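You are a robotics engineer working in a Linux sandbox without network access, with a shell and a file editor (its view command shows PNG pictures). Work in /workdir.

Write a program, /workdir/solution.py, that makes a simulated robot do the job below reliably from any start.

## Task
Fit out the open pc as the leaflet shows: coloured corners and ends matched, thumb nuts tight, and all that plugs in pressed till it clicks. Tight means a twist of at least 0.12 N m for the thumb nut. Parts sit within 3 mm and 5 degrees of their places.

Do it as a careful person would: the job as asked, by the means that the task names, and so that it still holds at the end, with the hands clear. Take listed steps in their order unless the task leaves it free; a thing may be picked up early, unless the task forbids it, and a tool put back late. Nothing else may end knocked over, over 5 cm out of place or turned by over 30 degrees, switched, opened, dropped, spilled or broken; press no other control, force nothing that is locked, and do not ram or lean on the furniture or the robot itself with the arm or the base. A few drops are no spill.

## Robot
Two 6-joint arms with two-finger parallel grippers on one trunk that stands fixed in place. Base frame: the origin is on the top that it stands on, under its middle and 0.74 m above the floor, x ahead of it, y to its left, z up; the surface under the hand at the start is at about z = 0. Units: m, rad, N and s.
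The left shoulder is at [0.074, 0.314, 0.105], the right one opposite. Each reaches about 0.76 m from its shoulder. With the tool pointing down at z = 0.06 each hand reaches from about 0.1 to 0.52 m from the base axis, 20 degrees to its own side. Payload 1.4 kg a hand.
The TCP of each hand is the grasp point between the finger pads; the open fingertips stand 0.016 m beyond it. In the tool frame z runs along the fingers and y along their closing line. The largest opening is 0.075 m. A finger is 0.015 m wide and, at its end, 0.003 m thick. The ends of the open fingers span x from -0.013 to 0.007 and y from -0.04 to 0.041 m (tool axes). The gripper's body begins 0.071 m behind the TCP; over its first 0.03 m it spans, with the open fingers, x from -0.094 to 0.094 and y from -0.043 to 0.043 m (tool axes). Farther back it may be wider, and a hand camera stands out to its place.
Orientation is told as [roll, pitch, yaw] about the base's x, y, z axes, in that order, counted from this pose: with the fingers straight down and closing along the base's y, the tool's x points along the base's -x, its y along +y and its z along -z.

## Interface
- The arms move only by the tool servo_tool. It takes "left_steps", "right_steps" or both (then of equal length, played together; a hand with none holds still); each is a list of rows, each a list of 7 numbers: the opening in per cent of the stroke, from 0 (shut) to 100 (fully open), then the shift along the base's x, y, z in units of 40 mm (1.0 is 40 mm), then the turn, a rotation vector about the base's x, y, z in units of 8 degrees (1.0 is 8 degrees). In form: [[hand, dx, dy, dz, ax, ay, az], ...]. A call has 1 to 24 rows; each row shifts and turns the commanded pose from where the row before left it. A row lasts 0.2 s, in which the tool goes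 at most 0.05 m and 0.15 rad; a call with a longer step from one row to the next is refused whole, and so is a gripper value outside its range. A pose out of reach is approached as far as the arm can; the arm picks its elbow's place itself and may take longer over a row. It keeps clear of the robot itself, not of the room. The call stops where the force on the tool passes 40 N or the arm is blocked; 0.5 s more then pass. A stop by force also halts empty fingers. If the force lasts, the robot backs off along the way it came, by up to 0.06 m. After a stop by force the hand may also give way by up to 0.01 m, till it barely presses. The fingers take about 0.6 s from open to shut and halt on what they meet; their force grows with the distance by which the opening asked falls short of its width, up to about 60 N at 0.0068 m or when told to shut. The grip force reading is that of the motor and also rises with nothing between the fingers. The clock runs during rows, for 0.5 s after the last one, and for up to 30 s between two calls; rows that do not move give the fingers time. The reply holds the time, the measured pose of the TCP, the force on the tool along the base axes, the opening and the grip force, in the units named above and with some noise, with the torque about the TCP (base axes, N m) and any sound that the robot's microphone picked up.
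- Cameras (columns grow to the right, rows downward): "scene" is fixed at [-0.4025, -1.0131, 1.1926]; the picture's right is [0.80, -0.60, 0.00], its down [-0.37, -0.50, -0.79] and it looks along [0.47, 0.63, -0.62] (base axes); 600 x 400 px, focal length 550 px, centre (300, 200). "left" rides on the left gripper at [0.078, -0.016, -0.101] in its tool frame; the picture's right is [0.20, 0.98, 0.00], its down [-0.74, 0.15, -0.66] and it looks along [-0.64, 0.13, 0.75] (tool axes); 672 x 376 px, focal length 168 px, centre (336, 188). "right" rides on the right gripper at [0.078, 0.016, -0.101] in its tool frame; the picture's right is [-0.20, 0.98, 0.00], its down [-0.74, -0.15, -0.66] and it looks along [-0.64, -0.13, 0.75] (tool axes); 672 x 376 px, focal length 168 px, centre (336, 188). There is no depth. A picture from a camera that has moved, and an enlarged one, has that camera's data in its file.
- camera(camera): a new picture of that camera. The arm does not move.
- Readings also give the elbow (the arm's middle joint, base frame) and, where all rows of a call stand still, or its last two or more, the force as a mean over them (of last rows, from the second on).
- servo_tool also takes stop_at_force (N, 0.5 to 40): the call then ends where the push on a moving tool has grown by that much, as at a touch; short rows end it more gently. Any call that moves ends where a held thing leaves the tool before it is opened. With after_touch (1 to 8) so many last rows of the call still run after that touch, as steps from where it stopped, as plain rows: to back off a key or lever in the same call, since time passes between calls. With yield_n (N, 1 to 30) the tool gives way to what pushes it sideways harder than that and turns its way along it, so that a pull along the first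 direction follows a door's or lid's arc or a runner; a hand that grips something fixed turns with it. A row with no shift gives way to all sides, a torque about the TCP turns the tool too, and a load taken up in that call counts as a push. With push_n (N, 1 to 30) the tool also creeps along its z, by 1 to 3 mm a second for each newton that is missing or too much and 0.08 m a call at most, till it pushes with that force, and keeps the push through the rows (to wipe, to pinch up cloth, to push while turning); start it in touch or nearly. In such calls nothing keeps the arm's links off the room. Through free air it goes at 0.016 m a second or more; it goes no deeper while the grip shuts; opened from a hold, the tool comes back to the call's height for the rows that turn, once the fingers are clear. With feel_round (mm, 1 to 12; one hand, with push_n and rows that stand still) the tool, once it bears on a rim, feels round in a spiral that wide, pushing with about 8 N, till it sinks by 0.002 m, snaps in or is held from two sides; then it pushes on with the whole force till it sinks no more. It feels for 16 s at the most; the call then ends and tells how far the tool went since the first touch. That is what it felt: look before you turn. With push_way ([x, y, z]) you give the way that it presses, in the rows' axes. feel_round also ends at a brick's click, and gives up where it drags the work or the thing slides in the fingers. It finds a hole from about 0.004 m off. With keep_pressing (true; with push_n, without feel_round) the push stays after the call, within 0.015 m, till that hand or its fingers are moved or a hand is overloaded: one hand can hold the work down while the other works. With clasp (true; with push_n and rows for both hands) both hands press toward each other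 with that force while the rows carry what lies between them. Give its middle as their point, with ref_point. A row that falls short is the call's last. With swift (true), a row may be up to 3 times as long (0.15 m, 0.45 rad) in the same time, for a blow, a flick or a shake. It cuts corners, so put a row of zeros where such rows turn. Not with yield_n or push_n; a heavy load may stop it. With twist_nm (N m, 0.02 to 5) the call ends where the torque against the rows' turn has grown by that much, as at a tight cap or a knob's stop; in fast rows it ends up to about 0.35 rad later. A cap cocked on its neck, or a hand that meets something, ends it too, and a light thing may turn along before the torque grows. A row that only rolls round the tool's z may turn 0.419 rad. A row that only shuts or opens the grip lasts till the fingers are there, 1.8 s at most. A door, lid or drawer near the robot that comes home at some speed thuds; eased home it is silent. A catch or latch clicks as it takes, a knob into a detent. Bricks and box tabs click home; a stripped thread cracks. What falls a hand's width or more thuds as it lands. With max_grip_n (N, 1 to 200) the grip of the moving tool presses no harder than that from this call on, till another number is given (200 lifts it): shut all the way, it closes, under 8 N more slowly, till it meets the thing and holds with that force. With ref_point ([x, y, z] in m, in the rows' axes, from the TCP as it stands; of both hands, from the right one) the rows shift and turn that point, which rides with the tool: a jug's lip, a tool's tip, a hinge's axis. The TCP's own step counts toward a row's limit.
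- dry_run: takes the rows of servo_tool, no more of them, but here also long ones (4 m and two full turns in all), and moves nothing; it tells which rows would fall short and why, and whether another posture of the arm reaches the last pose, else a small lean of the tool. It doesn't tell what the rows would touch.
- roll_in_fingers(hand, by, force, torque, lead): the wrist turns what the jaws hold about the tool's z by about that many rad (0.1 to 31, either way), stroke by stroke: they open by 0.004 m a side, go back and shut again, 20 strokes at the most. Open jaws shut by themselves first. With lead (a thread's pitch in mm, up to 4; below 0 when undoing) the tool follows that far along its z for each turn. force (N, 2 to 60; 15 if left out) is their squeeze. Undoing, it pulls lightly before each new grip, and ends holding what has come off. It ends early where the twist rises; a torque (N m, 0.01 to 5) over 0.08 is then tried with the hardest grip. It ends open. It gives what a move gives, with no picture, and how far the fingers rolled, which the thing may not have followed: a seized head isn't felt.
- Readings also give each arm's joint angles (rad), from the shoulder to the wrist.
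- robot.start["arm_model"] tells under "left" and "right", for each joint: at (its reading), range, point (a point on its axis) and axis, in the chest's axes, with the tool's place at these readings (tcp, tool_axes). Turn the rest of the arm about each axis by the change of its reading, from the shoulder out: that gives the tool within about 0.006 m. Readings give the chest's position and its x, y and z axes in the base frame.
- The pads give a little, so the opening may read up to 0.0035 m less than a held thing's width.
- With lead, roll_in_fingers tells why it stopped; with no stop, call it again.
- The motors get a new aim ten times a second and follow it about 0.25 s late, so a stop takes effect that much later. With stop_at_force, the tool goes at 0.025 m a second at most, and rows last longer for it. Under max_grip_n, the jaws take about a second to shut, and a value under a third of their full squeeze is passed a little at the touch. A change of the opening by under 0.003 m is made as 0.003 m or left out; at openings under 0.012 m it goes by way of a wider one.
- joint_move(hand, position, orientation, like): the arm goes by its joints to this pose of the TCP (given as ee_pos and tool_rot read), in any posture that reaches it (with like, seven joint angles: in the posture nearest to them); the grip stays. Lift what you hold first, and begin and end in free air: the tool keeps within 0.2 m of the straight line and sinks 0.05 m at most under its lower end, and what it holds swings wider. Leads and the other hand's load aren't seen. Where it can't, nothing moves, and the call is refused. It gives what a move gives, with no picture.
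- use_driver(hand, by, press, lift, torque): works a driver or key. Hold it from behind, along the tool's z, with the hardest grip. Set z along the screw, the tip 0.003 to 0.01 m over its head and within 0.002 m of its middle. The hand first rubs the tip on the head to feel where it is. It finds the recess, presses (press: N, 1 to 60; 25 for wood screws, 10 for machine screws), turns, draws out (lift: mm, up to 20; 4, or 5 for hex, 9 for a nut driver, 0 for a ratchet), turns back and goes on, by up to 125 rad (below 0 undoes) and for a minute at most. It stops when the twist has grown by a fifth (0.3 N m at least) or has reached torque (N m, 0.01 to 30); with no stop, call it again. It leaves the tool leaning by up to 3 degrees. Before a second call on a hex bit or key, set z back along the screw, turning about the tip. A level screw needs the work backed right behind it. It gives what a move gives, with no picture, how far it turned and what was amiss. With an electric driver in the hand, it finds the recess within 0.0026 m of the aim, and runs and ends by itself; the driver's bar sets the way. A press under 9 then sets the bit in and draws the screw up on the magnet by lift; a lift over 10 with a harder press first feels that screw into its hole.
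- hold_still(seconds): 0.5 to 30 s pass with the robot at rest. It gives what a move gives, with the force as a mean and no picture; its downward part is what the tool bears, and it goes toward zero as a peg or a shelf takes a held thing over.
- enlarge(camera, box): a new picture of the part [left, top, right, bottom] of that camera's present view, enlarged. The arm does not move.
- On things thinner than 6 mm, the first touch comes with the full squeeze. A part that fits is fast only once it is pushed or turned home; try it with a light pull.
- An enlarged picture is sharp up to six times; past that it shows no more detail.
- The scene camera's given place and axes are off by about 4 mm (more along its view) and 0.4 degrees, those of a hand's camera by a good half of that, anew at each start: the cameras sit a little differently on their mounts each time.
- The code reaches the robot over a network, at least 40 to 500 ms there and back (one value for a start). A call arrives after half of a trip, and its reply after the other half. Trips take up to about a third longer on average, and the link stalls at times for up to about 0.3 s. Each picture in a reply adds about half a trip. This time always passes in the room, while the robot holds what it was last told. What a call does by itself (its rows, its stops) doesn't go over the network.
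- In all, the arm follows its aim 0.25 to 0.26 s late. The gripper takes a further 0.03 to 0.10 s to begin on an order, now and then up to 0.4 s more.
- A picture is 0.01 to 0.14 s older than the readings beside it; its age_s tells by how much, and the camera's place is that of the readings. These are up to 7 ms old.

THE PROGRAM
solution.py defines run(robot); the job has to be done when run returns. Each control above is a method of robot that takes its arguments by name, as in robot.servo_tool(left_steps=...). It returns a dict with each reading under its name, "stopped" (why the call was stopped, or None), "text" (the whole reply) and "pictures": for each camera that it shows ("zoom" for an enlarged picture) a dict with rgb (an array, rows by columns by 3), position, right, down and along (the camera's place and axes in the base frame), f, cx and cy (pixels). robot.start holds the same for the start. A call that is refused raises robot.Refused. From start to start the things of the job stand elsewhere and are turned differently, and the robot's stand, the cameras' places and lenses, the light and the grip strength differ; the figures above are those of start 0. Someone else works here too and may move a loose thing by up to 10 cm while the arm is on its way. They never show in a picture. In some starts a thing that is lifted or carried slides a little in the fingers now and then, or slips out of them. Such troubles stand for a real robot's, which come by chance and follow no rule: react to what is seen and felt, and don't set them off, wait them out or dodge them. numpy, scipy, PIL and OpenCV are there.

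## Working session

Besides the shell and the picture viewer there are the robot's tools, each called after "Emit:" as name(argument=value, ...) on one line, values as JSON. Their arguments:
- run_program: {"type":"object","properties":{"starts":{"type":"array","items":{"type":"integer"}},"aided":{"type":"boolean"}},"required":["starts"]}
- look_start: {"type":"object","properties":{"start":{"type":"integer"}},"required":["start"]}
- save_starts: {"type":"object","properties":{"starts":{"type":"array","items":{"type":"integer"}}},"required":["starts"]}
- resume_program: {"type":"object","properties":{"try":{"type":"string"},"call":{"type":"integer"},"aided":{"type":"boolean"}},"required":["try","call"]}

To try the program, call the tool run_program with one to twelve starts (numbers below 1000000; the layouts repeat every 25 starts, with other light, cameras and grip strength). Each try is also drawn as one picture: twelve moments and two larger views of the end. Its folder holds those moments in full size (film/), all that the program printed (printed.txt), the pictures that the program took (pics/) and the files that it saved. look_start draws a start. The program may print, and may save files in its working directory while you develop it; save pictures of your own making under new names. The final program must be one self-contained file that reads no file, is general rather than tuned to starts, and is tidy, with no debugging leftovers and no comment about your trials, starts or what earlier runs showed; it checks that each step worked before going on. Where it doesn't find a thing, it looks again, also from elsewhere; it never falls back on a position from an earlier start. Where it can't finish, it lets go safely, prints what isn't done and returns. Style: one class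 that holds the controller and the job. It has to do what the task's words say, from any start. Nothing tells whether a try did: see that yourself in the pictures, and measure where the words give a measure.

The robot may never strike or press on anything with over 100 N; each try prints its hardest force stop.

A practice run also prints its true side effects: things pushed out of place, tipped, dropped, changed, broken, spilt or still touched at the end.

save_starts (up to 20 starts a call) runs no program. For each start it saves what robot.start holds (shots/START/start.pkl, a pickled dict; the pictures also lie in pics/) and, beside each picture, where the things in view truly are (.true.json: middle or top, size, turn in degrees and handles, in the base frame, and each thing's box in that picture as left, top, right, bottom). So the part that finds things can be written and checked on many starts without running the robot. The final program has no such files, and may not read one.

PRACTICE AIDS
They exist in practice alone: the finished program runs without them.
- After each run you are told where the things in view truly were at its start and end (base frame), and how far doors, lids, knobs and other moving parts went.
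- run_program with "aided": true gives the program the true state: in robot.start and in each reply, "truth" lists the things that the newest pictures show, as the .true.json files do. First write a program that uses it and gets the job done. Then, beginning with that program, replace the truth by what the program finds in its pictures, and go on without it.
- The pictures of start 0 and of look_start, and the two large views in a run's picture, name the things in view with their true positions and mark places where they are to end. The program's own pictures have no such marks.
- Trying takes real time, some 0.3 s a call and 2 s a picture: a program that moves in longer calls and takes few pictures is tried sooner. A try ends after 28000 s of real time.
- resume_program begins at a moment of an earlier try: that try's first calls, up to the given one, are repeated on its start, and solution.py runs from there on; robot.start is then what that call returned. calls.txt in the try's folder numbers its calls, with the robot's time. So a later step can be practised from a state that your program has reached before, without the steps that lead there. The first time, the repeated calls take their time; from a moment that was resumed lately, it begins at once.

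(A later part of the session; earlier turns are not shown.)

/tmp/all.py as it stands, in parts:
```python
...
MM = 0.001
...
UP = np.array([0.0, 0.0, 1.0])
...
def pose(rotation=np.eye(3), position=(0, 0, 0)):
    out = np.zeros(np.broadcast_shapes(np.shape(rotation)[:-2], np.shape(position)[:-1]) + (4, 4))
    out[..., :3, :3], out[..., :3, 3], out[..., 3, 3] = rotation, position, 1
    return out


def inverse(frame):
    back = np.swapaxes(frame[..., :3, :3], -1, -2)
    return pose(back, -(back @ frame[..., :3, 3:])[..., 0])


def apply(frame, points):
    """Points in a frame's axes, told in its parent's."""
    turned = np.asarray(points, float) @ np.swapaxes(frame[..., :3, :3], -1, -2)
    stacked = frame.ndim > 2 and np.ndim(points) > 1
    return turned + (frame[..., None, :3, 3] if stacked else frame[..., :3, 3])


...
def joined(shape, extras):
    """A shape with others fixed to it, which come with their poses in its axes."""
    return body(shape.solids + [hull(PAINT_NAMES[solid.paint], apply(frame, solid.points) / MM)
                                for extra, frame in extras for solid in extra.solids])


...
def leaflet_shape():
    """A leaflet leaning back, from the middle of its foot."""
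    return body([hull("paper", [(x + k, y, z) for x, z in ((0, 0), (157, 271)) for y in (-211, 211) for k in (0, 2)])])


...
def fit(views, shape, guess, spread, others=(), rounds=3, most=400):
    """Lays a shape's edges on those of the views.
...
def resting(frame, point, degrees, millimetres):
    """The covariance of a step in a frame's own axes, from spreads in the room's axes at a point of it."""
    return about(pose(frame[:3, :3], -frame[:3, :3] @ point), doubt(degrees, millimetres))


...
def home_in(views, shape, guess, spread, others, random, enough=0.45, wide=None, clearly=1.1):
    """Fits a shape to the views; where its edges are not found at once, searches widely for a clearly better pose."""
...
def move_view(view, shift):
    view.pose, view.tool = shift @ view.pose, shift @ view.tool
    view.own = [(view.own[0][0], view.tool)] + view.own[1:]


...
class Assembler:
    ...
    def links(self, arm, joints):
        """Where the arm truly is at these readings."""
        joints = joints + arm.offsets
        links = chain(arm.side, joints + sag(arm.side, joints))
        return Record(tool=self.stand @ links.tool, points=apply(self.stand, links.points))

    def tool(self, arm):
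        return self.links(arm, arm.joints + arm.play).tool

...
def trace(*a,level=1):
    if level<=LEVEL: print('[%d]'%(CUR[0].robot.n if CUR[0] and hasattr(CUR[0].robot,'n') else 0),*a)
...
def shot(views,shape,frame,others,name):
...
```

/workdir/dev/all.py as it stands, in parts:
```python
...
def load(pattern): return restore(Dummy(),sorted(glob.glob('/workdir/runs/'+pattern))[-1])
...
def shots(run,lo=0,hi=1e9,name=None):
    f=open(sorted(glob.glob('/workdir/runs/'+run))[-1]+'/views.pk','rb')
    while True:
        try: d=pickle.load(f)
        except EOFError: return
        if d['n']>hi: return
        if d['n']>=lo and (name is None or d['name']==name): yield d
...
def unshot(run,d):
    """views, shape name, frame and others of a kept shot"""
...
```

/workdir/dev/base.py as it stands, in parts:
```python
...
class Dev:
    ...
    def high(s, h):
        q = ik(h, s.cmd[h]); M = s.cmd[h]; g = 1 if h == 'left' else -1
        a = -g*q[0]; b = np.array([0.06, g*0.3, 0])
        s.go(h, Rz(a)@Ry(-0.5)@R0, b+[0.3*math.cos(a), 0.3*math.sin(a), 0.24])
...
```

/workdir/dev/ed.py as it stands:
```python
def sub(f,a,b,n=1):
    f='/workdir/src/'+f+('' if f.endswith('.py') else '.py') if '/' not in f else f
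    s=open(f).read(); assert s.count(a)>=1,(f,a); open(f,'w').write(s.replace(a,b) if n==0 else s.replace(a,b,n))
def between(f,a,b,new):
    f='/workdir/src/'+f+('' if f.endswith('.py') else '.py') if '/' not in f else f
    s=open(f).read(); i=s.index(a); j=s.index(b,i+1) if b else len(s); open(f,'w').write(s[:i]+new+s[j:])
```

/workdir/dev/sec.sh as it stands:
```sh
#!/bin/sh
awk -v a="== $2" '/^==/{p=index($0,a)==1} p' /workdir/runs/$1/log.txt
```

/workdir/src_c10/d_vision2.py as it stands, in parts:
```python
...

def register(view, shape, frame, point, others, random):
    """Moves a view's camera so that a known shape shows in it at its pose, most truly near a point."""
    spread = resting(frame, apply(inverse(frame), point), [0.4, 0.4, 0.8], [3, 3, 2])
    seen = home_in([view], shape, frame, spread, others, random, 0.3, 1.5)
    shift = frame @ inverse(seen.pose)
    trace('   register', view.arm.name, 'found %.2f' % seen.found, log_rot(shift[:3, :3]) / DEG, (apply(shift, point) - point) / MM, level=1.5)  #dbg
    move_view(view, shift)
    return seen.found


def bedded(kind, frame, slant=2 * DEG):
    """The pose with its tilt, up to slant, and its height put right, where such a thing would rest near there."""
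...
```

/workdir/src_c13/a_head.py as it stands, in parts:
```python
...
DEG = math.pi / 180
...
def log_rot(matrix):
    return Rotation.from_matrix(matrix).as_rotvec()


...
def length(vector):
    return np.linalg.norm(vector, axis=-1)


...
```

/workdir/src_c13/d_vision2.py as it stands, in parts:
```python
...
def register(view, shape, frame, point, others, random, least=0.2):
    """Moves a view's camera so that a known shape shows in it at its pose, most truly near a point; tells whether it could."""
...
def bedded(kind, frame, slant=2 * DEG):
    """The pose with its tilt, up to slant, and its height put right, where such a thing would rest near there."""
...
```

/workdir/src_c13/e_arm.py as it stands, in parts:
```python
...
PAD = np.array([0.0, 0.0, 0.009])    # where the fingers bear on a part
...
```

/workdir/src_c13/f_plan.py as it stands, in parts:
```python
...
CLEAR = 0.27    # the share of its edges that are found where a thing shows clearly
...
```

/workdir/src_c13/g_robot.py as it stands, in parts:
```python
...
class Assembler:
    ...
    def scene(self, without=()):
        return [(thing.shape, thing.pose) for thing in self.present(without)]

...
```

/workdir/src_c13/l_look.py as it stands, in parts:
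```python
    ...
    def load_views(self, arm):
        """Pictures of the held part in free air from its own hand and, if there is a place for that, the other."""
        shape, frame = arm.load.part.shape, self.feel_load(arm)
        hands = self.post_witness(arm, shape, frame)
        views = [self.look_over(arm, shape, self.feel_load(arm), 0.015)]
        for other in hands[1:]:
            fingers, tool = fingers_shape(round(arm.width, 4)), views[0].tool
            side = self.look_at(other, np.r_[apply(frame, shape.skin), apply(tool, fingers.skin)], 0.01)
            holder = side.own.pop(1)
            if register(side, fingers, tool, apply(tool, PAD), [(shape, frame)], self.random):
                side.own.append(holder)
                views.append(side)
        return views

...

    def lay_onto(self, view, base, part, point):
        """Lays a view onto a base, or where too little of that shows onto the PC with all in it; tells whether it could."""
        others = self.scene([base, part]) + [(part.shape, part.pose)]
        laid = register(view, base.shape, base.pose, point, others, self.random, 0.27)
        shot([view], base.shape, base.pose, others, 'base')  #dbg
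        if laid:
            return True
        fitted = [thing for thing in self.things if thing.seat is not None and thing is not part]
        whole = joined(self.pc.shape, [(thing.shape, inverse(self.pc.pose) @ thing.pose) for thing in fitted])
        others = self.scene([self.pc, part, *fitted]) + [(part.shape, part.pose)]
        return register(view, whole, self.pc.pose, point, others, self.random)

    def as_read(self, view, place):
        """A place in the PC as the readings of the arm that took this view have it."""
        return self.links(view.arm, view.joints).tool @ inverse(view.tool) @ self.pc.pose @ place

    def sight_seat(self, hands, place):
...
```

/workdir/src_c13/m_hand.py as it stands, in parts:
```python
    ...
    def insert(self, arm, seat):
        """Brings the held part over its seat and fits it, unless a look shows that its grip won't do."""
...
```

```bash
cd /workdir; sh dev/sec.sh 046_start67 2.0 | cut -c1-170 | head -90
```

```text
== 2.0 thumb nut
[235] plan thumb nut holds [0, 0] ends [0.9 0.4] cost inf
[235] plan thumb nut holds [1, 11] ends [0.9 0.4] cost 9.5 right hand_over
[235] plan thumb nut holds [4, 15] ends [0.9 0.4] cost 6.7 right hand_over
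[235] plan thumb nut holds [0, 9] ends [0.9 0.4] cost 3.1 right insert
[235] plan thumb nut holds [0, 0] ends [0.9 0.4] cost inf
[235] plan thumb nut holds [0, 8] ends [0.9 0.4] cost 14.1 right hand_over
[240] inspect thumb nut found 0.46 merit 0.27 [-0.8  1.7 -3.  -1.4 -0.7 -0.7] at [ 250.7 -283.     6.1] rivals 0.14 0.97
[249] load thumb nut views 1 found 0.35 width 15.1 [ 0.  -1.7  0.1 -1.7 -0.2  1.8]
[249] plan thumb nut holds [1] ends [0.9 0.4] cost 1.9 right insert
[256]    register right found 0.41 [ 0.  -0.2  0.3] [ 0.5  2.6 -1.8]
[257]    register left found 0.47 [-0.2  0.1  0. ] [ 0.4 -0.2  1.3]
[257] load thumb nut views 2 found 0.35 width 15.1 [-0.   0.1 -0.  -0.4 -0.2  0.4]
[263]    register left found 0.26 [-0.6  0.4 -1.6] [ 0.8  3.4 -2.5]
[263] load thumb nut views 2 found 0.41 width 15.1 [-0.2  0.2 -0.1 -0.6  0.1  0.9]
[263] shown thumb nut  found 0.48 choice 1 0.97 1.00 0.48 0.30 0.31 0.17 0.18 0.21
[263] plan thumb nut holds [1] ends [0.9 0.4] cost 1.0 right insert
[272]    register right found 0.38 [-0.1  0.1 -0. ] [-1.5  0.8  0.3]
[273]    register left found 0.44 [ 0.2  0.3 -0.4] [-1.1 -1.8 -0.2]
[273] load thumb nut views 2 found 0.47 width 15.1 [  0.8 -15.9  -0.6   3.2   0.6  -1.9]
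[273] plan thumb nut holds [1] ends [0.9 0.4] cost 2.2 right insert
[283]    register right found 0.32 [ 0.1 -0.   0.4] [ 1.6 22.  -5. ]
[283] PC MOVED [  0.    0.   -0.4  -1.9 -21.4   0. ]
[284]    register left found 0.15 [ 0.2  0.2 -0. ] [ 0.3 -3.1  0. ]
[284]    register left found 0.30 [-0.7  0.5 -0.2] [ 10.5 -14.9  -5.7]
[284] load thumb nut views 2 found 0.27 width 15.1 [ 0.3  1.7  0.3 -1.2 -0.6  1.7]
[287]    register right found 0.39 [-0.5  0.3 -0.4] [  0.7 -15.4  -9.5]
[287] PC MOVED [ 0.   0.   0.4 -0.6 15.   0. ]
[288]    register left found 0.36 [-0.  -0.1 -0.2] [-4.4 -7.4  2. ]
[288] load thumb nut views 2 found 0.33 width 15.1 [ 0.  -0.5  0.   0.  -0.1 -0. ]
[297] touch [ 0.1 -0.  -0.  -0.1  0.7 -2.5] F [-0.7 -0.4  0.9] 
[298]    register right found 0.48 [-0.  -0.4  0.1] [-1.2 -3.4 -3.7]
[299]    register left found 0.37 [-0.  -0.1 -0.2] [-5.  -7.4  2.2]
[299] load thumb nut views 2 found 0.41 width 15.1 [-0.2 -2.2 -0.3  0.1  0.1  0. ]
[299]   seen [ 0.6  2.   0.   0.2 -3.1  3.4] height 3.6 F [-0.7 -0.4  0.9] 
[302]    register right found 0.31 [ 0.5 -0.5 -0.1] [-0.4 11.6 -4. ]
[302] PC MOVED [  0.    0.    0.1   0.7 -12.    0. ]
[303]    register left found 0.30 [ 0.9 -0.2 -0.1] [ -7.8 -18.3   4.4]
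[303] load thumb nut views 2 found 0.22 width 15.1 [ 0.   0.5  0.  -0.   0.1  0. ]
[317] touch [-0.1 -0.  -0.   0.1 -0.7 -4.3] F [-0.1 -0.7  0. ] 
[318]    register right found 0.43 [ 0.  -0.3  0.3] [-1.5 -6.8  0.6]
[318] PC MOVED [ 0.   0.  -0.3  0.9  7.3  0. ]
[319]    register left found 0.29 [-0.2 -0.2 -0.3] [-1.  -2.7  0.9]
[319] load thumb nut views 2 found 0.38 width 15.1 [ 0.   0.4  0.   0.  -0.1 -0.1]
[319]   seen [-0.5 -0.7  0.3  4.2 -6.1  0.6] height 0.7 F [-0.1 -0.7  0. ] 
[322]    register right found 0.39 [0.  0.1 0.1] [  1.2 -10.4  -4.5]
[322] PC MOVED [ 0.   0.  -0.1 -1.5 10.4  0. ]
[323]    register left found 0.38 [-0.1 -0.  -0.5] [-4.1 -1.9  2.4]
[323] load thumb nut views 2 found 0.35 width 15.1 [-0.2 -0.  -0.2 -0.2  0.1  0.2]
[339] touch [ 0.6 -0.3  0.1 -1.1  1.4  3.3] F [0.2 1.  3.7] 
[340]    register right found 0.44 [-0.  -0.3 -0.1] [-0.4 -0.2 -2.9]
[341]    register left found 0.39 [-0.1 -0.  -0.5] [-4.5 -1.9  2.5]
[341] load thumb nut views 2 found 0.39 width 15.1 [-0.1 -0.7 -0.1  0.3 -0.1 -0.1]
[341]   seen [ 0.7  0.1  0.  -1.7  1.   5.1] height 5.2 F [0.2 1.  3.7] in
[342]    press 8 moved [-0.8  0.2 -1.9] F [-0.5  2.8  8.2]
[342] pressed 8 F [-0.5  2.8  8.2] silent
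[346]    register right found 0.39 [-0.  -0.3  0. ] [-1.   2.  -1.5]
[347]    register left found 0.37 [-0.1 -0.  -0.5] [-4.4 -2.   2.3]
[347] seated thumb nut views 2 found 0.31 [  1.   -6.7  -0.1 -10.5  -4.1   5.1]
Trying again: the thumb nut does not sit well.
[349] anchored [0. 0. 0. 0. 0. 0.] F [ 0.2 -0.5  1.4]
[352] anchored [ 0.  -0.   0.1  0.6 -0.   0.1] F [0.6 1.  0. ]
[353] plan thumb nut holds [7, 21] ends [1.1 0.6] cost 1.2 right insert
[358] inspect thumb nut found 0.24 merit 0.18 [  29.3    6.7 -158.7   12.2    7.5    0.1] at [453.9 -57.6  36.5] rivals 0.13 1.00
[358] plan thumb nut holds [21, 22] ends [0.9 0.6] cost 1.3 right insert
[362] inspect thumb nut found 0.28 merit 0.19 [ 0.   1.4 -0.3  2.4 -2.1  2.7] at [452.7 -60.1  39.6] rivals 0.12 1.07
[373] load thumb nut views 1 found 0.54 width 15.5 [ 0.4 -0.5 -0.2 -2.2 -0.2  0.7]
[373] plan thumb nut holds [1] ends [1.1 0.5] cost 0.8 right insert
[378]    register right found 0.50 [ 0.1  0.2 -0. ] [-2.5  0.8 -1.5]
[379]    register left found 0.54 [-0.1  0.3 -0.3] [-1.8 -1.5  0.6]
[379] load thumb nut views 2 found 0.51 width 15.5 [-0.3  0.4  0.1 -0.1 -0.   0.2]
[386]    register right found 0.50 [0.1 0.2 0. ] [-2.7  0.8 -1.5]
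[387]    register left found 0.54 [-0.1  0.2 -0.3] [-1.8 -1.7  0.7]
[387] load thumb nut views 2 found 0.48 width 15.5 [ 0.3  0.2 -0.1 -0.1  0.2 -0.1]
[398] touch [ 0.4  0.4 -0.   0.4  0.3  9.5] F [0.9 1.  3.1] 
[399]    register right found 0.53 [0.1 0.1 0. ] [-2.1  0.7 -0.6]
[400]    register left found 0.56 [-0.1  0.3 -0.3] [-2.  -1.6  0.7]
[400] load thumb nut views 2 found 0.44 width 15.5 [ 0.   0.1  0.  -0.   0.1 -0. ]
[400]   seen [ 0.4  0.4 -0.   0.4  0.8 10.4] height 10.5 F [0.9 1.  3.1] rim
[403]    register right found 0.53 [ 0.1  0.2 -0. ] [-2.4  0.6 -1.4]
[404]    register left found 0.54 [-0.1  0.3 -0.3] [-2.1 -1.6  0.6]
[404] load thumb nut views 2 found 0.48 width 15.5 [-0.4  0.   0.2  0.1 -0.2 -0. ]
[421] touch [ 0.3  0.2 -0.1 -0.5  0.3  3.5] F [1.8 0.3 6.2] 
[422]    register right found 0.52 [0.2 0.2 0.1] [-2.   1.2 -0.3]
[423]    register left found 0.55 [-0.   0.3 -0.3] [-2.3 -1.7  0.5]
[423] load thumb nut views 2 found 0.41 width 15.5 [ 0.2  0.2  0.   0.1  0.1 -0.3]
[423]   seen [ 0.2  0.1  0.  -0.9  0.4  4.8] height 4.8 F [1.8 0.3 6.2] in
[424]    press 8 moved [-2.1 -1.9 -1.8] F [2.6 3.2 9.1]
[424] pressed 8 F [2.6 3.2 9.1] silent
[428]    register right found 0.53 [ 0.2  0.2 -0. ] [-2.5  0.6 -1.2]
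```

```bash
cd /workdir; cat dev/sh.py | head -20; python3 dev/sh.py 046_start67 283 287 302 347; grep -n -A32 "^def register" src/d_vision2.py; grep -n -A34 "^def home_in" src/d_vision*.py | cut -d- -f3- | cut -c1-150
```

```text
import sys,glob,cv2,numpy as np
run=sorted(glob.glob('/workdir/runs/'+sys.argv[1]))[-1]; fs=sorted(glob.glob(run+'/v*.jpg'))
if len(sys.argv)>2:
    sel=[]
    for a in sys.argv[2:]:
        if '-' in a: lo,hi=map(int,a.split('-')); sel+=[f for f in fs if lo<=int(f.split('/v')[-1][:4])<=hi]
        elif a.isdigit(): sel+=[f for f in fs if int(f.split('/v')[-1][:4])==int(a)]
        else: sel+=[f for f in fs if a in f.split('/')[-1]]
    fs=sel
ims=[cv2.imread(f) for f in fs[:12]]; c=1 if len(ims)==1 else 2 if len(ims)<=6 else 3
while len(ims)%c: ims.append(0*ims[0])
im=np.vstack([np.hstack(ims[i:i+c]) for i in range(0,len(ims),c)])
if c==3: im=cv2.resize(im,None,fx=.75,fy=.75,interpolation=cv2.INTER_AREA)
cv2.imwrite('/tmp/b.png',im); print(len(fs))
6
333:def register(view, shape, frame, point, others, random, least=0.2):
334-    """Moves a view's camera so that a known shape shows in it at its pose, most truly near a point; tells whether it could."""
335-    spread = resting(frame, apply(inverse(frame), point), [0.4, 0.4, 0.8], [3, 3, 2])
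336-    seen = home_in([view], shape, frame, spread, others, random, 0.4, 2.25 * spread)
337-    shift = frame @ inverse(seen.pose)
338-    trace('   register', view.arm.name, 'found %.2f' % seen.found, log_rot(shift[:3, :3]) / DEG, (apply(shift, point) - point) / MM, level=1.5)  #dbg
339-    if seen.found > least:
340-        move_view(view, shift)
341-    return seen.found > least
342-
343-
344-def bedded(kind, frame, slant=2 * DEG):
345-    """The pose with its tilt, up to slant, and its height put right, where such a thing would rest near there."""
346-    if kind.round:
347-        frame, slant = frame @ pose(spin(Z, math.atan2(-frame[Z, Y], -frame[Z, X]))), max(slant, 12 * DEG)
348-    ups, middle = kind.rests[:, Z], apply(frame, kind.shape.middle)
349-    up = frame[:3, :3] @ ups[(ups @ frame[Z, :3]).argmax()]
350-    if not kind.leans or up[Z] > math.cos(slant):
351-        turn = exp_rot(unit(np.cross(up, UP)) * math.acos(min(up[Z], 1))) @ frame[:3, :3]
352-        frame = pose(turn, middle - turn @ kind.shape.middle)
353-    lowest = apply(frame, kind.shape.bulk[0].points)[:, Z].min()
354-    rise = min(np.r_[0, kind.heights] * MM - lowest, key=abs)
355-    return shifted(frame, rise * UP) if lowest < 0 or abs(rise) < 4 * MM else frame
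356-
357-
358-def aligned(kind, frame, like):
359-    """Of the poses in which a thing looks the same, the one nearest to like."""
360-    same = frame @ (kind.turns if len(kind.turns) <= 4 else pose(spin(Z, np.arange(360) * DEG)))
361-    return same[np.einsum("nij,ij->n", same[:, :3, :3], like[:3, :3]).argmax()]
src/d_vision2.py:313:def home_in(views, shape, guess, spread, others, random, enough=0.45, wide=None, clearly=1.1):
    """Fits a shape to the views; where its edges are not found at once, searches widely for a clearly better pose."""
    fits = [fit(views, shape, guess, spread, others, 5)]
    if fits[0].found >= enough:
        return fits[0]
    coarse, spread = [sketch(view, 4) for view in views], spread if wide is None else wide
    for view, own in zip(views, coarse):
        cover(own, view.own + others)
    fits += [fit(views, shape, frame, spread / 9, others, 5) for frame in hunt(coarse, shape, guess, spread, random)]
    looks = resemblance(coarse, shape, np.array([seen.pose for seen in fits]))
    merits = np.sqrt(np.maximum(looks, 0) + 0.02) * [seen.found for seen in fits]
    merits[0] *= clearly
    return fits[merits.argmax()]


def move_view(view, shift):
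    view.pose, view.tool = shift @ view.pose, shift @ view.tool
    view.own = [(view.own[0][0], view.tool)] + view.own[1:]


def register(view, shape, frame, point, others, random, least=0.2):
    """Moves a view's camera so that a known shape shows in it at its pose, most truly near a point; tells whether it could."""
    spread = resting(frame, apply(inverse(frame), point), [0.4, 0.4, 0.8], [3, 3, 2])
    seen = home_in([view], shape, frame, spread, others, random, 0.4, 2.25 * spread)
    shift = frame @ inverse(seen.pose)
    trace('   register', view.arm.name, 'found %.2f' % seen.found, log_rot(shift[:3, :3]) / DEG, (apply(shift, point) - point) / MM, level=1.5)  #dbg
    if seen.found > least:
        move_view(view, shift)
    return seen.found > least


def bedded(kind, frame, slant=2 * DEG):
    """The pose with its tilt, up to slant, and its height put right, where such a thing would rest near there."""
    if kind.round:
        frame, slant = frame @ pose(spin(Z, math.atan2(-frame[Z, Y], -frame[Z, X]))), max(slant, 12 * DEG)
```

View /tmp/b.png

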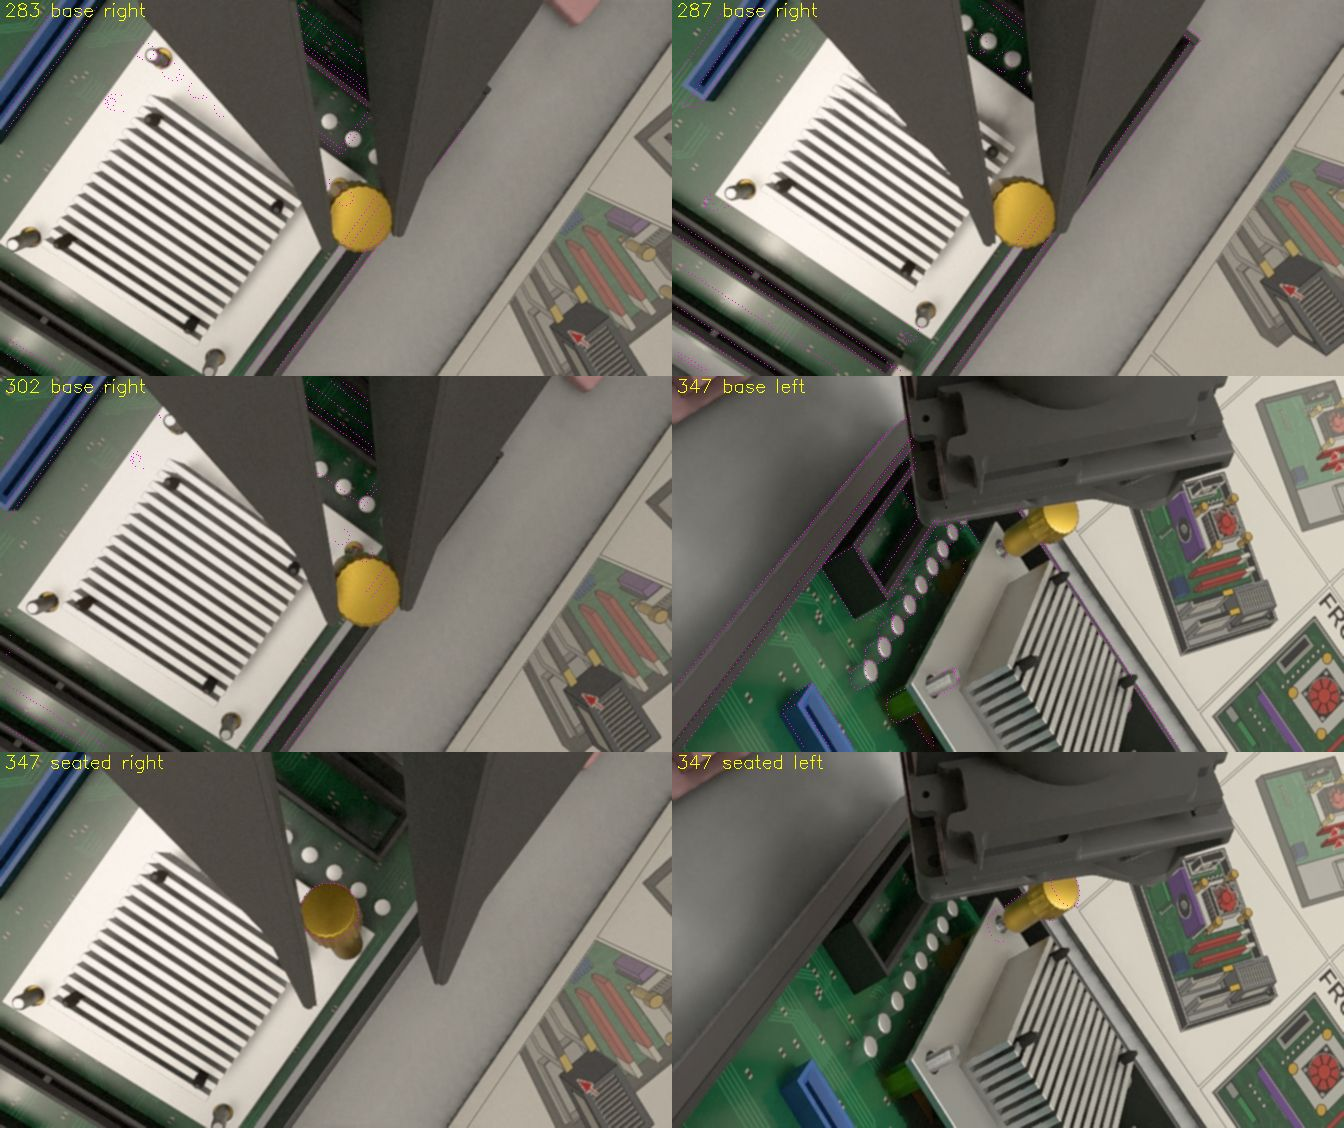

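```bash
cd /workdir; grep -n -A42 "^def fit(" src/d_vision*.py | cut -d- -f3- | cut -c1-150; grep -n -A12 "^def joined\|^def body" src/b_solids.py | cut -d- -f2- | cut -c1-150; grep -n -A8 "^def resting" src/d_vision*.py | cut -d- -f3-;  grep -n -A28 "^def hunt" src/d_vision*.py | cut -d- -f3-
```

```text
src/d_vision.py:140:def fit(views, shape, guess, spread, others=(), rounds=3, most=400):
    """Lays a shape's edges on those of the views.

    guess is its pose and spread the covariance of a step from there; others are shapes with poses
    that may hide it or lie behind it. Gives the pose, what the views tell of it, the count of
    points on its edges that show, and the share of these that were found."""
    prior = np.linalg.inv(spread)
    frame, unsure = guess, spread
    out = Record(pose=guess, information=np.zeros((6, 6)), found=0.0, count=0)
    for turn in range(rounds):
        rows, offsets, merits, count = [], [], [], 0
        for view in views:
            to_camera = inverse(view.pose)
            scene = [(s, to_camera @ f) for s, f in [(shape, frame), *view.own, *others]]
            marks = outline(view, scene, most)
            if len(marks.edge) < 6:
                continue
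            motion = edge_motion(view, scene[0][1], marks)
            sway = np.sqrt(np.einsum("ni,ij,nj->n", motion, unsure, motion))
            reach = int(np.clip(2.5 * np.percentile(sway, 80) + 3, 6, 70))
            offset, merit = find_edges(view, marks, reach, 6)
            rows.append(motion)
            offsets.append(offset)
            merits.append(merit)
            count += marks.count
        if not rows:
            return out
        motion, offset, merit = np.concatenate(rows), np.concatenate(offsets), np.concatenate(merits)
        step, information, found = settle(motion, offset, merit, prior, gap(guess, frame), unsure, turn == 0)
        frame = nudged(frame, step)
        out = Record(pose=frame, information=information, found=found, count=count)
        if turn > 0 and np.abs(motion @ step).max() < 1.0:
            break
        moved = np.outer(step, step) * 0.1
        unsure = np.linalg.inv(prior + information / 25) + moved
    return out


def settle(motion, offset, merit, prior, drift, unsure, search):
    """The step that brings most outline points onto good edges, tried from several beginnings."""
    sway = math.sqrt(np.einsum("ni,ij,nj->", motion, unsure, motion) / len(motion))
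    steps = np.zeros((1, 6))
    if search and sway > 1.5:
77:def body(solids):
    """Solids joined into one rigid shape, with flat tables of their edges."""
    points = np.concatenate([s.points for s in solids])
    low, high = points.min(0), points.max(0)
    bulk = [hull("any", points / MM)]
    return Record(
        solids=solids, low=low, high=high, middle=(low + high) / 2, foot=points[points[:, Z] < low[Z] + 7 * MM] * [1, 1, 0],
        templates={}, bulk=bulk, skin=skin(bulk, max(6 * MM, length(high - low) / 16)),
        ends=np.concatenate([s.points[s.edges[:, :2]] for s in solids]),
        normals=np.concatenate([s.planes[s.edges[:, 2:], :3] for s in solids]),
        owner=np.concatenate([np.full(len(s.edges), i) for i, s in enumerate(solids)]),
        corners=np.array([list(itertools.product(*zip(s.points.min(0), s.points.max(0))))
                          for s in solids]))
-
92:def joined(shape, extras):
    """A shape with others fixed to it, which come with their poses in its axes."""
    return body(shape.solids + [hull(PAINT_NAMES[solid.paint], apply(frame, solid.points) / MM)
                                for extra, frame in extras for solid in extra.solids])

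src/d_vision2.py:186:def resting(frame, point, degrees, millimetres):
    """The covariance of a step in a frame's own axes, from spreads in the room's axes at a point of it."""
    return about(pose(frame[:3, :3], -frame[:3, :3] @ point), doubt(degrees, millimetres))


def turned(frame, point, angle):
    """The frame turned about the upright line through one of its points."""
    pivot = pose(position=apply(frame, point))
    return pivot @ pose(spin(Z, angle)) @ inverse(pivot) @ frame
src/d_vision2.py:301:def hunt(sketches, shape, guess, spread, random):
    """The poses, as far from a guess as spread allows, at which the sketches best show a shape."""
    scale = np.linalg.cholesky(spread).T
    steps = random.normal(size=(1500, 6)) * 1.2
    for keep, sway in ((60, 0.45), (40, 0.3), (20, 0.2), (10, 0.12), (3, 0)):
        frames = nudged(guess, steps @ scale)
        scores = resemblance(sketches, shape, frames) * np.exp(-0.008 * (steps ** 2).sum(1))
        kept = thin_out(frames, -scores, [shape.low, shape.high], keep, 0.03 * length(shape.high - shape.low))
        steps = np.r_[steps[kept], np.repeat(steps[kept], 14, 0) + random.normal(size=(14 * len(kept), 6)) * sway]
    return frames[kept]


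def home_in(views, shape, guess, spread, others, random, enough=0.45, wide=None, clearly=1.1):
    """Fits a shape to the views; where its edges are not found at once, searches widely for a clearly better pose."""
    fits = [fit(views, shape, guess, spread, others, 5)]
    if fits[0].found >= enough:
        return fits[0]
    coarse, spread = [sketch(view, 4) for view in views], spread if wide is None else wide
    for view, own in zip(views, coarse):
        cover(own, view.own + others)
    fits += [fit(views, shape, frame, spread / 9, others, 5) for frame in hunt(coarse, shape, guess, spread, random)]
    looks = resemblance(coarse, shape, np.array([seen.pose for seen in fits]))
    merits = np.sqrt(np.maximum(looks, 0) + 0.02) * [seen.found for seen in fits]
    merits[0] *= clearly
    return fits[merits.argmax()]


def move_view(view, shift):
    view.pose, view.tool = shift @ view.pose, shift @ view.tool
```

```bash
cd /workdir; cat > /tmp/r1.py <<'EOF'
exec(open('/workdir/dev/all.py').read())
LEVEL=0
import copy
def cases(run):
    for d in shots(run,name='base'):
        if d['shape']!='pc': continue
        V,others=unshot(run,d); a=CUR[0]; v=V[0]; pc=d['frame']
        inside=[(s,f) for s,f in others[:-1] if (np.abs((inverse(pc)@f)[:2,3])<a.pc.shape.high[:2]).all() and len(s.solids)<200 and s is not leaflet_shape()]
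        rest=[o for o in others if not any(o[1] is i[1] for i in inside)]
        if len(inside)<2: continue
        yield d,a,v,pc,inside,rest,others
if __name__=='__main__':
  out=[]
  for st in sys.argv[1:]:
    run='046_start'+st; t0=time.time()
    for d,a,v,pc,inside,rest,others in cases(run):
        point=others[-1][1][:3,3]*[1,1,0]+.025*UP
        raw=a.links(v.arm,v.joints).tool@v.arm.mount; A=v.pose@inverse(raw)
        move_view(v,inverse(A)); rnd=np.random.default_rng(0)
        whole=joined(a.pc.shape,[(s,inverse(pc)@f) for s,f in inside])
        spread=resting(pc,apply(inverse(pc),point),[0.4,0.4,0.8],[3,3,2])
        t=time.time(); w=home_in([v],whole,pc,spread,rest,rnd,0.4,2.25*spread); t=time.time()-t
        W=pc@inverse(w.pose); move_view(v,W)
        r=fit([v],a.pc.shape,pc,spread/9,others,4); B=pc@inverse(r.pose)@W
        sh=lambda M:(apply(M,point)-point)/MM
        out.append((st,d['n'],v.arm.name,sh(A),sh(W),sh(B),w.found,r.found,t))
    print(st,len(out),time.time()-t0,flush=True)
  pickle.dump(out,open('/tmp/r1_%s.pk'%sys.argv[1],'wb'))
EOF
(python3 /tmp/r1.py 67 64 66 73 > /tmp/o1 2>&1 & python3 /tmp/r1.py 68 69 72 62 > /tmp/o2 2>&1; wait); tail -5 /tmp/o1 /tmp/o2
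```

```text
tail: option used in invalid context -- 5
```

```bash
cd /workdir; cat /tmp/o1 /tmp/o2 | cut -c1-200; python3 - <<'EOF'
import pickle,numpy as np
np.set_printoptions(precision=1,suppress=True)
O=pickle.load(open('/tmp/r1_67.pk','rb'))+pickle.load(open('/tmp/r1_68.pk','rb'))
L=np.linalg.norm
print(len(O),'A-W',np.percentile([L((o[3]-o[4])[:2]) for o in O],[50,90,99]),'A-B',np.percentile([L((o[3]-o[5])[:2]) for o in O],[50,90,99]),'wfound',np.percentile([o[6]*100 for o in O],[1,10,50]),'t',np.mean([o[8] for o in O]))
for o in O:
    if L(o[3]-o[5])>2.5 or o[6]<0.25: print(o[0],o[1],o[2][0],'A',o[3],'W',o[4],'B',o[5],'%.2f %.2f'%o[6:8])
EOF
```

```text
67 148 46.21790957450867
64 278 44.750568866729736
66 412 36.613850355148315
73 542 37.89551115036011
68 112 40.213382720947266
69 224 37.92252206802368
72 378 51.43183159828186
62 486 28.18326234817505
1028 A-W [0.4 1.4 5.7] A-B [0.2 1.1 5.5] wfound [30.1 38.2 46.4] t 0.1530890993571003
67 283 r A [ 1.6 22.  -5. ] W [ 0.6  2.4 -1.6] B [ 0.7  2.6 -1.6] 0.59 0.38
67 284 l A [0. 0. 0.] W [  5.4 -12.8  -3.5] B [  5.6 -12.5  -3.4] 0.26 0.14
67 287 r A [  0.7 -15.5  -9.5] W [-0.7 -2.9 -1.7] B [-0.6 -3.5 -1.7] 0.41 0.30
67 288 l A [-4.4 -7.4  2.1] W [-0.3 10.   1.1] B [-0.5 10.   1. ] 0.31 0.16
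67 299 l A [-5.  -7.4  2.2] W [-3.5  1.8  1.2] B [-3.5  2.   1.3] 0.41 0.24
67 302 r A [-0.4 11.6 -4. ] W [-1.3 -2.5 -2. ] B [-1.4 -3.9 -1.9] 0.54 0.36
67 318 r A [-1.5 -6.8  0.6] W [-0.8 -3.8 -1.9] B [-0.8 -3.5 -1.9] 0.46 0.34
67 322 r A [  1.2 -10.4  -4.5] W [ 0.8 -1.3 -1.7] B [ 0.8 -1.6 -1.9] 0.46 0.32
67 340 r A [-0.4 -0.2 -2.9] W [-1.   0.8 -0.6] B [-1.   1.2 -0.5] 0.60 0.43
67 347 l A [-4.4 -2.   2.3] W [-0.3 -2.4 -0.6] B [-0.9 -2.7 -0.2] 0.43 0.33
67 1155 l A [-0.2 -0.8 -0.9] W [-0.9  1.2  0.6] B [-1.   1.4  0.7] 0.54 0.57
67 1163 l A [-0.5 -0.9 -0.7] W [-1.1  0.9  0.7] B [-1.2  1.1  0.8] 0.53 0.58
67 1335 l A [-0.  -0.8 -2.2] W [-0.4  1.3 -0.5] B [-0.4  1.5 -0.4] 0.46 0.41
67 1342 l A [-0.1 -0.9 -2.3] W [-0.4  1.2 -0.7] B [-0.4  1.3 -0.7] 0.44 0.38
67 1356 l A [-0.1 -1.4 -1.9] W [-0.5  0.7 -0.4] B [-0.5  0.8 -0.3] 0.43 0.37
67 1685 l A [-1.   0.8 -1.5] W [-0.5  4.9  0.1] B [-0.5  4.   0.2] 0.43 0.39
67 1827 r A [-0.  0. -0.] W [ 2.8  0.7 -0.5] B [ 2.8  0.8 -0.4] 0.40 0.36
67 1830 r A [ 0.  0. -0.] W [ 2.6  0.7 -0.5] B [ 2.7  1.  -0.4] 0.41 0.34
67 1838 r A [ 0.  0. -0.] W [ 2.4  0.5 -0.2] B [ 2.6  0.7 -0.1] 0.40 0.35
67 1843 r A [ 0.  0. -0.] W [ 2.5  1.1 -0.2] B [2.4 1.2 0.1] 0.37 0.38
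64 454 l A [-9.2  1.4 -0.7] W [-1.8  1.6 -0.4] B [-1.9  1.7 -0.4] 0.45 0.36
64 624 r A [-2.5  0.6 -0.6] W [-4.6 -1.4  0.5] B [-5.  -1.1  0.5] 0.39 0.41
64 685 r A [-3.2  0.5 -0.4] W [-7.9 -3.8  2.9] B [-7.6 -4.1  3.1] 0.32 0.34
64 1792 l A [-2.8  2.1 -0.9] W [-3.2  0.3  1. ] B [-3.1  0.2  1.1] 0.42 0.37
64 1809 l A [-2.9  2.1 -0.9] W [-3.2 -0.   1.4] B [-3.2 -0.   1.5] 0.36 0.40
66 256 l A [-6.6  1.7  1.4] W [0.5 0.4 0.7] B [0.2 0.6 0.9] 0.36 0.35
66 288 l A [ 3.5 -1.   1.1] W [ 2.  -1.   1.1] B [ 2.7 -0.9  1.2] 0.25 0.34
66 304 l A [6.6 0.5 1.3] W [0.3 0.6 1.6] B [0.4 0.6 1.6] 0.27 0.34
66 389 r A [-0.5 -0.1 -0.3] W [-0.1 -1.6  1.9] B [-0.1 -1.6  1.9] 0.40 0.40
66 464 l A [ 1.1 -0.9 -1.9] W [ 1.7 -4.2  1. ] B [ 1.6 -3.5  0.8] 0.52 0.41
66 500 l A [ 2.4 -4.5 -0.8] W [-1.2 -3.5 -0.1] B [-0.7 -3.5 -0. ] 0.40 0.41
66 1712 l A [-0.7  2.3 -0.9] W [-1.   1.   1.1] B [-1.   0.6  1.5] 0.42 0.42
66 1736 l A [-1.   2.9 -0.7] W [-1.4  1.1  1.7] B [-1.4  1.1  1.9] 0.40 0.40
73 595 l A [ 1.   4.6 -1.1] W [0.7 1.5 1. ] B [0.5 1.7 1. ] 0.48 0.33
73 1616 l A [-0.8  0.7 -1. ] W [-1.5 -1.   0.4] B [-1.3 -1.1  0.7] 0.38 0.38
68 1620 l A [-2.6 -2.  -0.7] W [-3.1  0.1  7.3] B [-3.2  0.1  7.2] 0.21 0.32
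68 1738 l A [-1.5  1.1 -1.4] W [-1.9 -0.8  1. ] B [-1.9 -0.9  1.1] 0.39 0.42
68 1741 l A [-1.7  0.7 -0.8] W [-2.1 -1.3  1.1] B [-2.  -1.3  1.2] 0.42 0.40
72 656 r A [ 3.2 -2.7 -0.6] W [ 2.8 -1.2 -1. ] B [ 3.1 -2.2 -0.7] 0.22 0.30
72 800 r A [-1.5 -1.6 -0.2] W [-0.8  0.7 -1.8] B [-0.7  1.2 -2.2] 0.43 0.44
72 1022 r A [-1.4  0.6 -2.6] W [-1.6 -1.3 -1.3] B [-1.6 -1.6 -1. ] 0.48 0.50
72 1030 r A [-1.3  0.7 -2.8] W [-1.6 -1.8 -1.3] B [-1.6 -1.9 -1.1] 0.48 0.49
72 1540 l A [-2.2 -0.1 -0.6] W [-2.5 -1.9  1.2] B [-2.5 -2.4  1.6] 0.42 0.39
72 1543 l A [-2.  -0.2 -0.7] W [-2.4 -2.   1. ] B [-2.4 -2.3  1.2] 0.40 0.41
72 1565 l A [-2.3  0.2 -0.4] W [-2.7 -1.8  1.3] B [-2.6 -1.9  1.3] 0.36 0.39
72 1597 r A [ 0. -0. -0.] W [-1.   0.1 -1.9] B [-1.8 -0.2 -2. ] 0.31 0.21
62 598 l A [ 2.1  0.1 -2.3] W [ 1.4 -1.2 -0.1] B [ 1.2 -1.1 -0.2] 0.55 0.39
62 1314 l A [-1.5  0.7 -0.4] W [-1.   0.1 -3.2] B [-1.3  0.  -2.9] 0.37 0.42
62 1372 l A [-0.8  1.1 -1.6] W [-1.2 -0.8 -0. ] B [-1.3 -1.1  0.2] 0.42 0.37
```

```bash
cd /workdir; cat > /tmp/e3.py <<'EOF'
import sys; sys.path.insert(0,'/workdir/dev')
from ed import *
between('d_vision2','def register(','def bedded(','''def register(view, shape, frame, point, others, random):
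    """The shift of a view's camera by which a known shape shows at its pose, most truly near a point, and its worth."""
    spread = resting(frame, apply(inverse(frame), point), [0.4, 0.4, 0.8], [3, 3, 2])
    seen = home_in([view], shape, frame, spread, others, random, 0.4, 2.25 * spread)
    shift = frame @ inverse(seen.pose)
    offset = apply(shift, point) - point
    trace('   register', view.arm.name, 'found %.2f' % seen.found, log_rot(shift[:3, :3]) / DEG, offset / MM, level=1.5)  #dbg
    return Record(shift=shift, offset=offset, found=seen.found, merit=seen.found / (1 + (length(offset) / 0.012) ** 2))


''')
between('l_look','    def lay_onto(','    def as_read(','''    def lay_onto(self, view, base, part, point):
        """Lays a view onto a base or, where that leaves doubt, onto the PC with all in it; tells whether it could."""
        hiding = lambda *things: self.scene([part, *things]) + [(part.shape, part.pose)]
        laid = register(view, base.shape, base.pose, point, hiding(base), self.random)
        if laid.found < 0.4 or length(laid.offset) > 4 * MM:
            fitted = [thing for thing in self.things if thing.seat is not None and thing is not part]
            whole = joined(self.pc.shape, [(thing.shape, inverse(self.pc.pose) @ thing.pose) for thing in fitted])
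            rival = register(view, whole, self.pc.pose, point, hiding(self.pc, *fitted), self.random)
            if laid.found < CLEAR or (rival.merit > laid.merit and length(rival.offset - laid.offset) > 3 * MM):
                laid = rival
        if laid.found > 0.2:
            move_view(view, laid.shift)
        shot([view], base.shape, base.pose, hiding(base), 'base')  #dbg
        return laid.found > 0.2

''')
sub('l_look','''            if register(side, fingers, tool, apply(tool, PAD), [(shape, frame)], self.random):
''','''            laid = register(side, fingers, tool, apply(tool, PAD), [(shape, frame)], self.random)
            if laid.found > 0.2:
                move_view(side, laid.shift)
''')
EOF
python3 /tmp/e3.py; grep -n "register(" src/*.py | cut -c1-140; sh dev/sec.sh 046_start73 2.0 | cut -c1-170 | grep -v register | head -30; grep -B6 "out of reach" runs/046_start73/log.txt | cut -c1-170 | tail -8
```

```text
src/d_vision2.py:333:def register(view, shape, frame, point, others, random):
src/l_look.py:98:            laid = register(side, fingers, tool, apply(tool, PAD), [(shape, frame)], self.random)
src/l_look.py:169:        laid = register(view, base.shape, base.pose, point, hiding(base), self.random)
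src/l_look.py:173:            rival = register(view, whole, self.pc.pose, point, hiding(self.pc, *fitted), self.random)
== 2.0 thumb nut
[236] plan thumb nut holds [10, 16] ends [0.5 1. ] cost 2.5 right insert
[236] plan thumb nut holds [16, 4] ends [0.5 1. ] cost 6.9 left hand_over
[236] plan thumb nut holds [5, 16] ends [0.5 1. ] cost 5.9 right hand_over
[236] plan thumb nut holds [0, 4] ends [0.5 1. ] cost 6.5 right hand_over
[242] anchored [ 0.  -0.1  0.1  0.2 -0.   0. ] F [0.  0.  0.2]
Trying again: the right arm was held up (right hand out of reach, approached as far as the arm can).
[244] anchored [ 0.  -0.   0.  -0.1 -0.1 -0.1] F [ 0.1  0.5 -0.6]
[246] anchored [0. 0. 0. 0. 0. 0.] F [-0.2  0.   0.5]
[248] plan thumb nut holds [11, 16] ends [0.5 1.1] cost 4.6 right insert
[248] plan thumb nut holds [13, 4] ends [0.6 1. ] cost 7.0 left hand_over
[248] plan thumb nut holds [5, 16] ends [0.6 1.1] cost 6.1 right hand_over
[248] plan thumb nut holds [0, 3] ends [0.5 1.3] cost 7.4 right hand_over
[254] anchored [-0.   0.  -0.1  0.3 -0.1  0.1] F [ 0.2 -0.5  0. ]
Trying again: the right arm was held up (right hand out of reach, approached as far as the arm can).
[256] anchored [0. 0. 0. 0. 0. 0.] F [ 0.1 -0.2  0.4]
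[258] anchored [0. 0. 0. 0. 0. 0.] F [-0.4  0.2 -0.9]
[260] plan thumb nut holds [10, 15] ends [0.6 1.3] cost 6.6 right hand_over
[260] plan thumb nut holds [13, 4] ends [0.6 1.4] cost 7.4 left hand_over
[260] plan thumb nut holds [4, 16] ends [0.6 1.1] cost 6.2 right hand_over
[260] plan thumb nut holds [0, 4] ends [0.6 1.3] cost 7.3 right hand_over
[265] inspect thumb nut found 0.57 merit 0.40 [ 0.3 -0.9  0.5 -0.6  1.4 -4.5] at [165.8  -4.7   5.5] rivals 0.15
[275] load thumb nut views 1 found 0.52 width 9.8 [ 0.   0.1  0.2  1.   0.3 -1.1]
[275] plan thumb nut holds [1] ends [0.5 1.3] cost 5.4 right hand_over
[282] load thumb nut views 2 found 0.45 width 9.8 [ 0.   0.1 -0.5 -0.3 -0.1  0.5]
[286] offer found 0.41 [ 0.4  0.9  0.3  3.6 -4.2  5.5]
[289] offer found 0.41 [-0.2  0.3  0.   0.8 -0.3  0.5]
[297] load thumb nut views 1 found 0.38 width 15.1 [-0.2  0.2  0.   0.2 -0.4  2.5]
[297] plan thumb nut holds [1] ends [0.7 1.3] cost 0.9 left insert
[303] load thumb nut views 2 found 0.48 width 15.1 [-0.   1.  -0.  -1.1  0.1  1.2]
--
[380] seated thumb nut views 2 found 0.49 [-0.2 -0.2  0.1  0.4  0.4 -0.1]
== 2.1 thumb nut
[380] plan thumb nut holds [10, 16] ends [0.4 1.1] cost 2.7 right insert
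[380] plan thumb nut holds [16, 4] ends [0.4 1.1] cost 4.7 left insert
[380] plan thumb nut holds [0, 4] ends [0.4 1.1] cost 6.4 right hand_over
[387] anchored [ 0.   0.1 -0.   0.2 -0.   0.1] F [ 0.5 -0.9  0.4]
Trying again: the right arm was held up (right hand out of reach, approached as far as the arm can).
```

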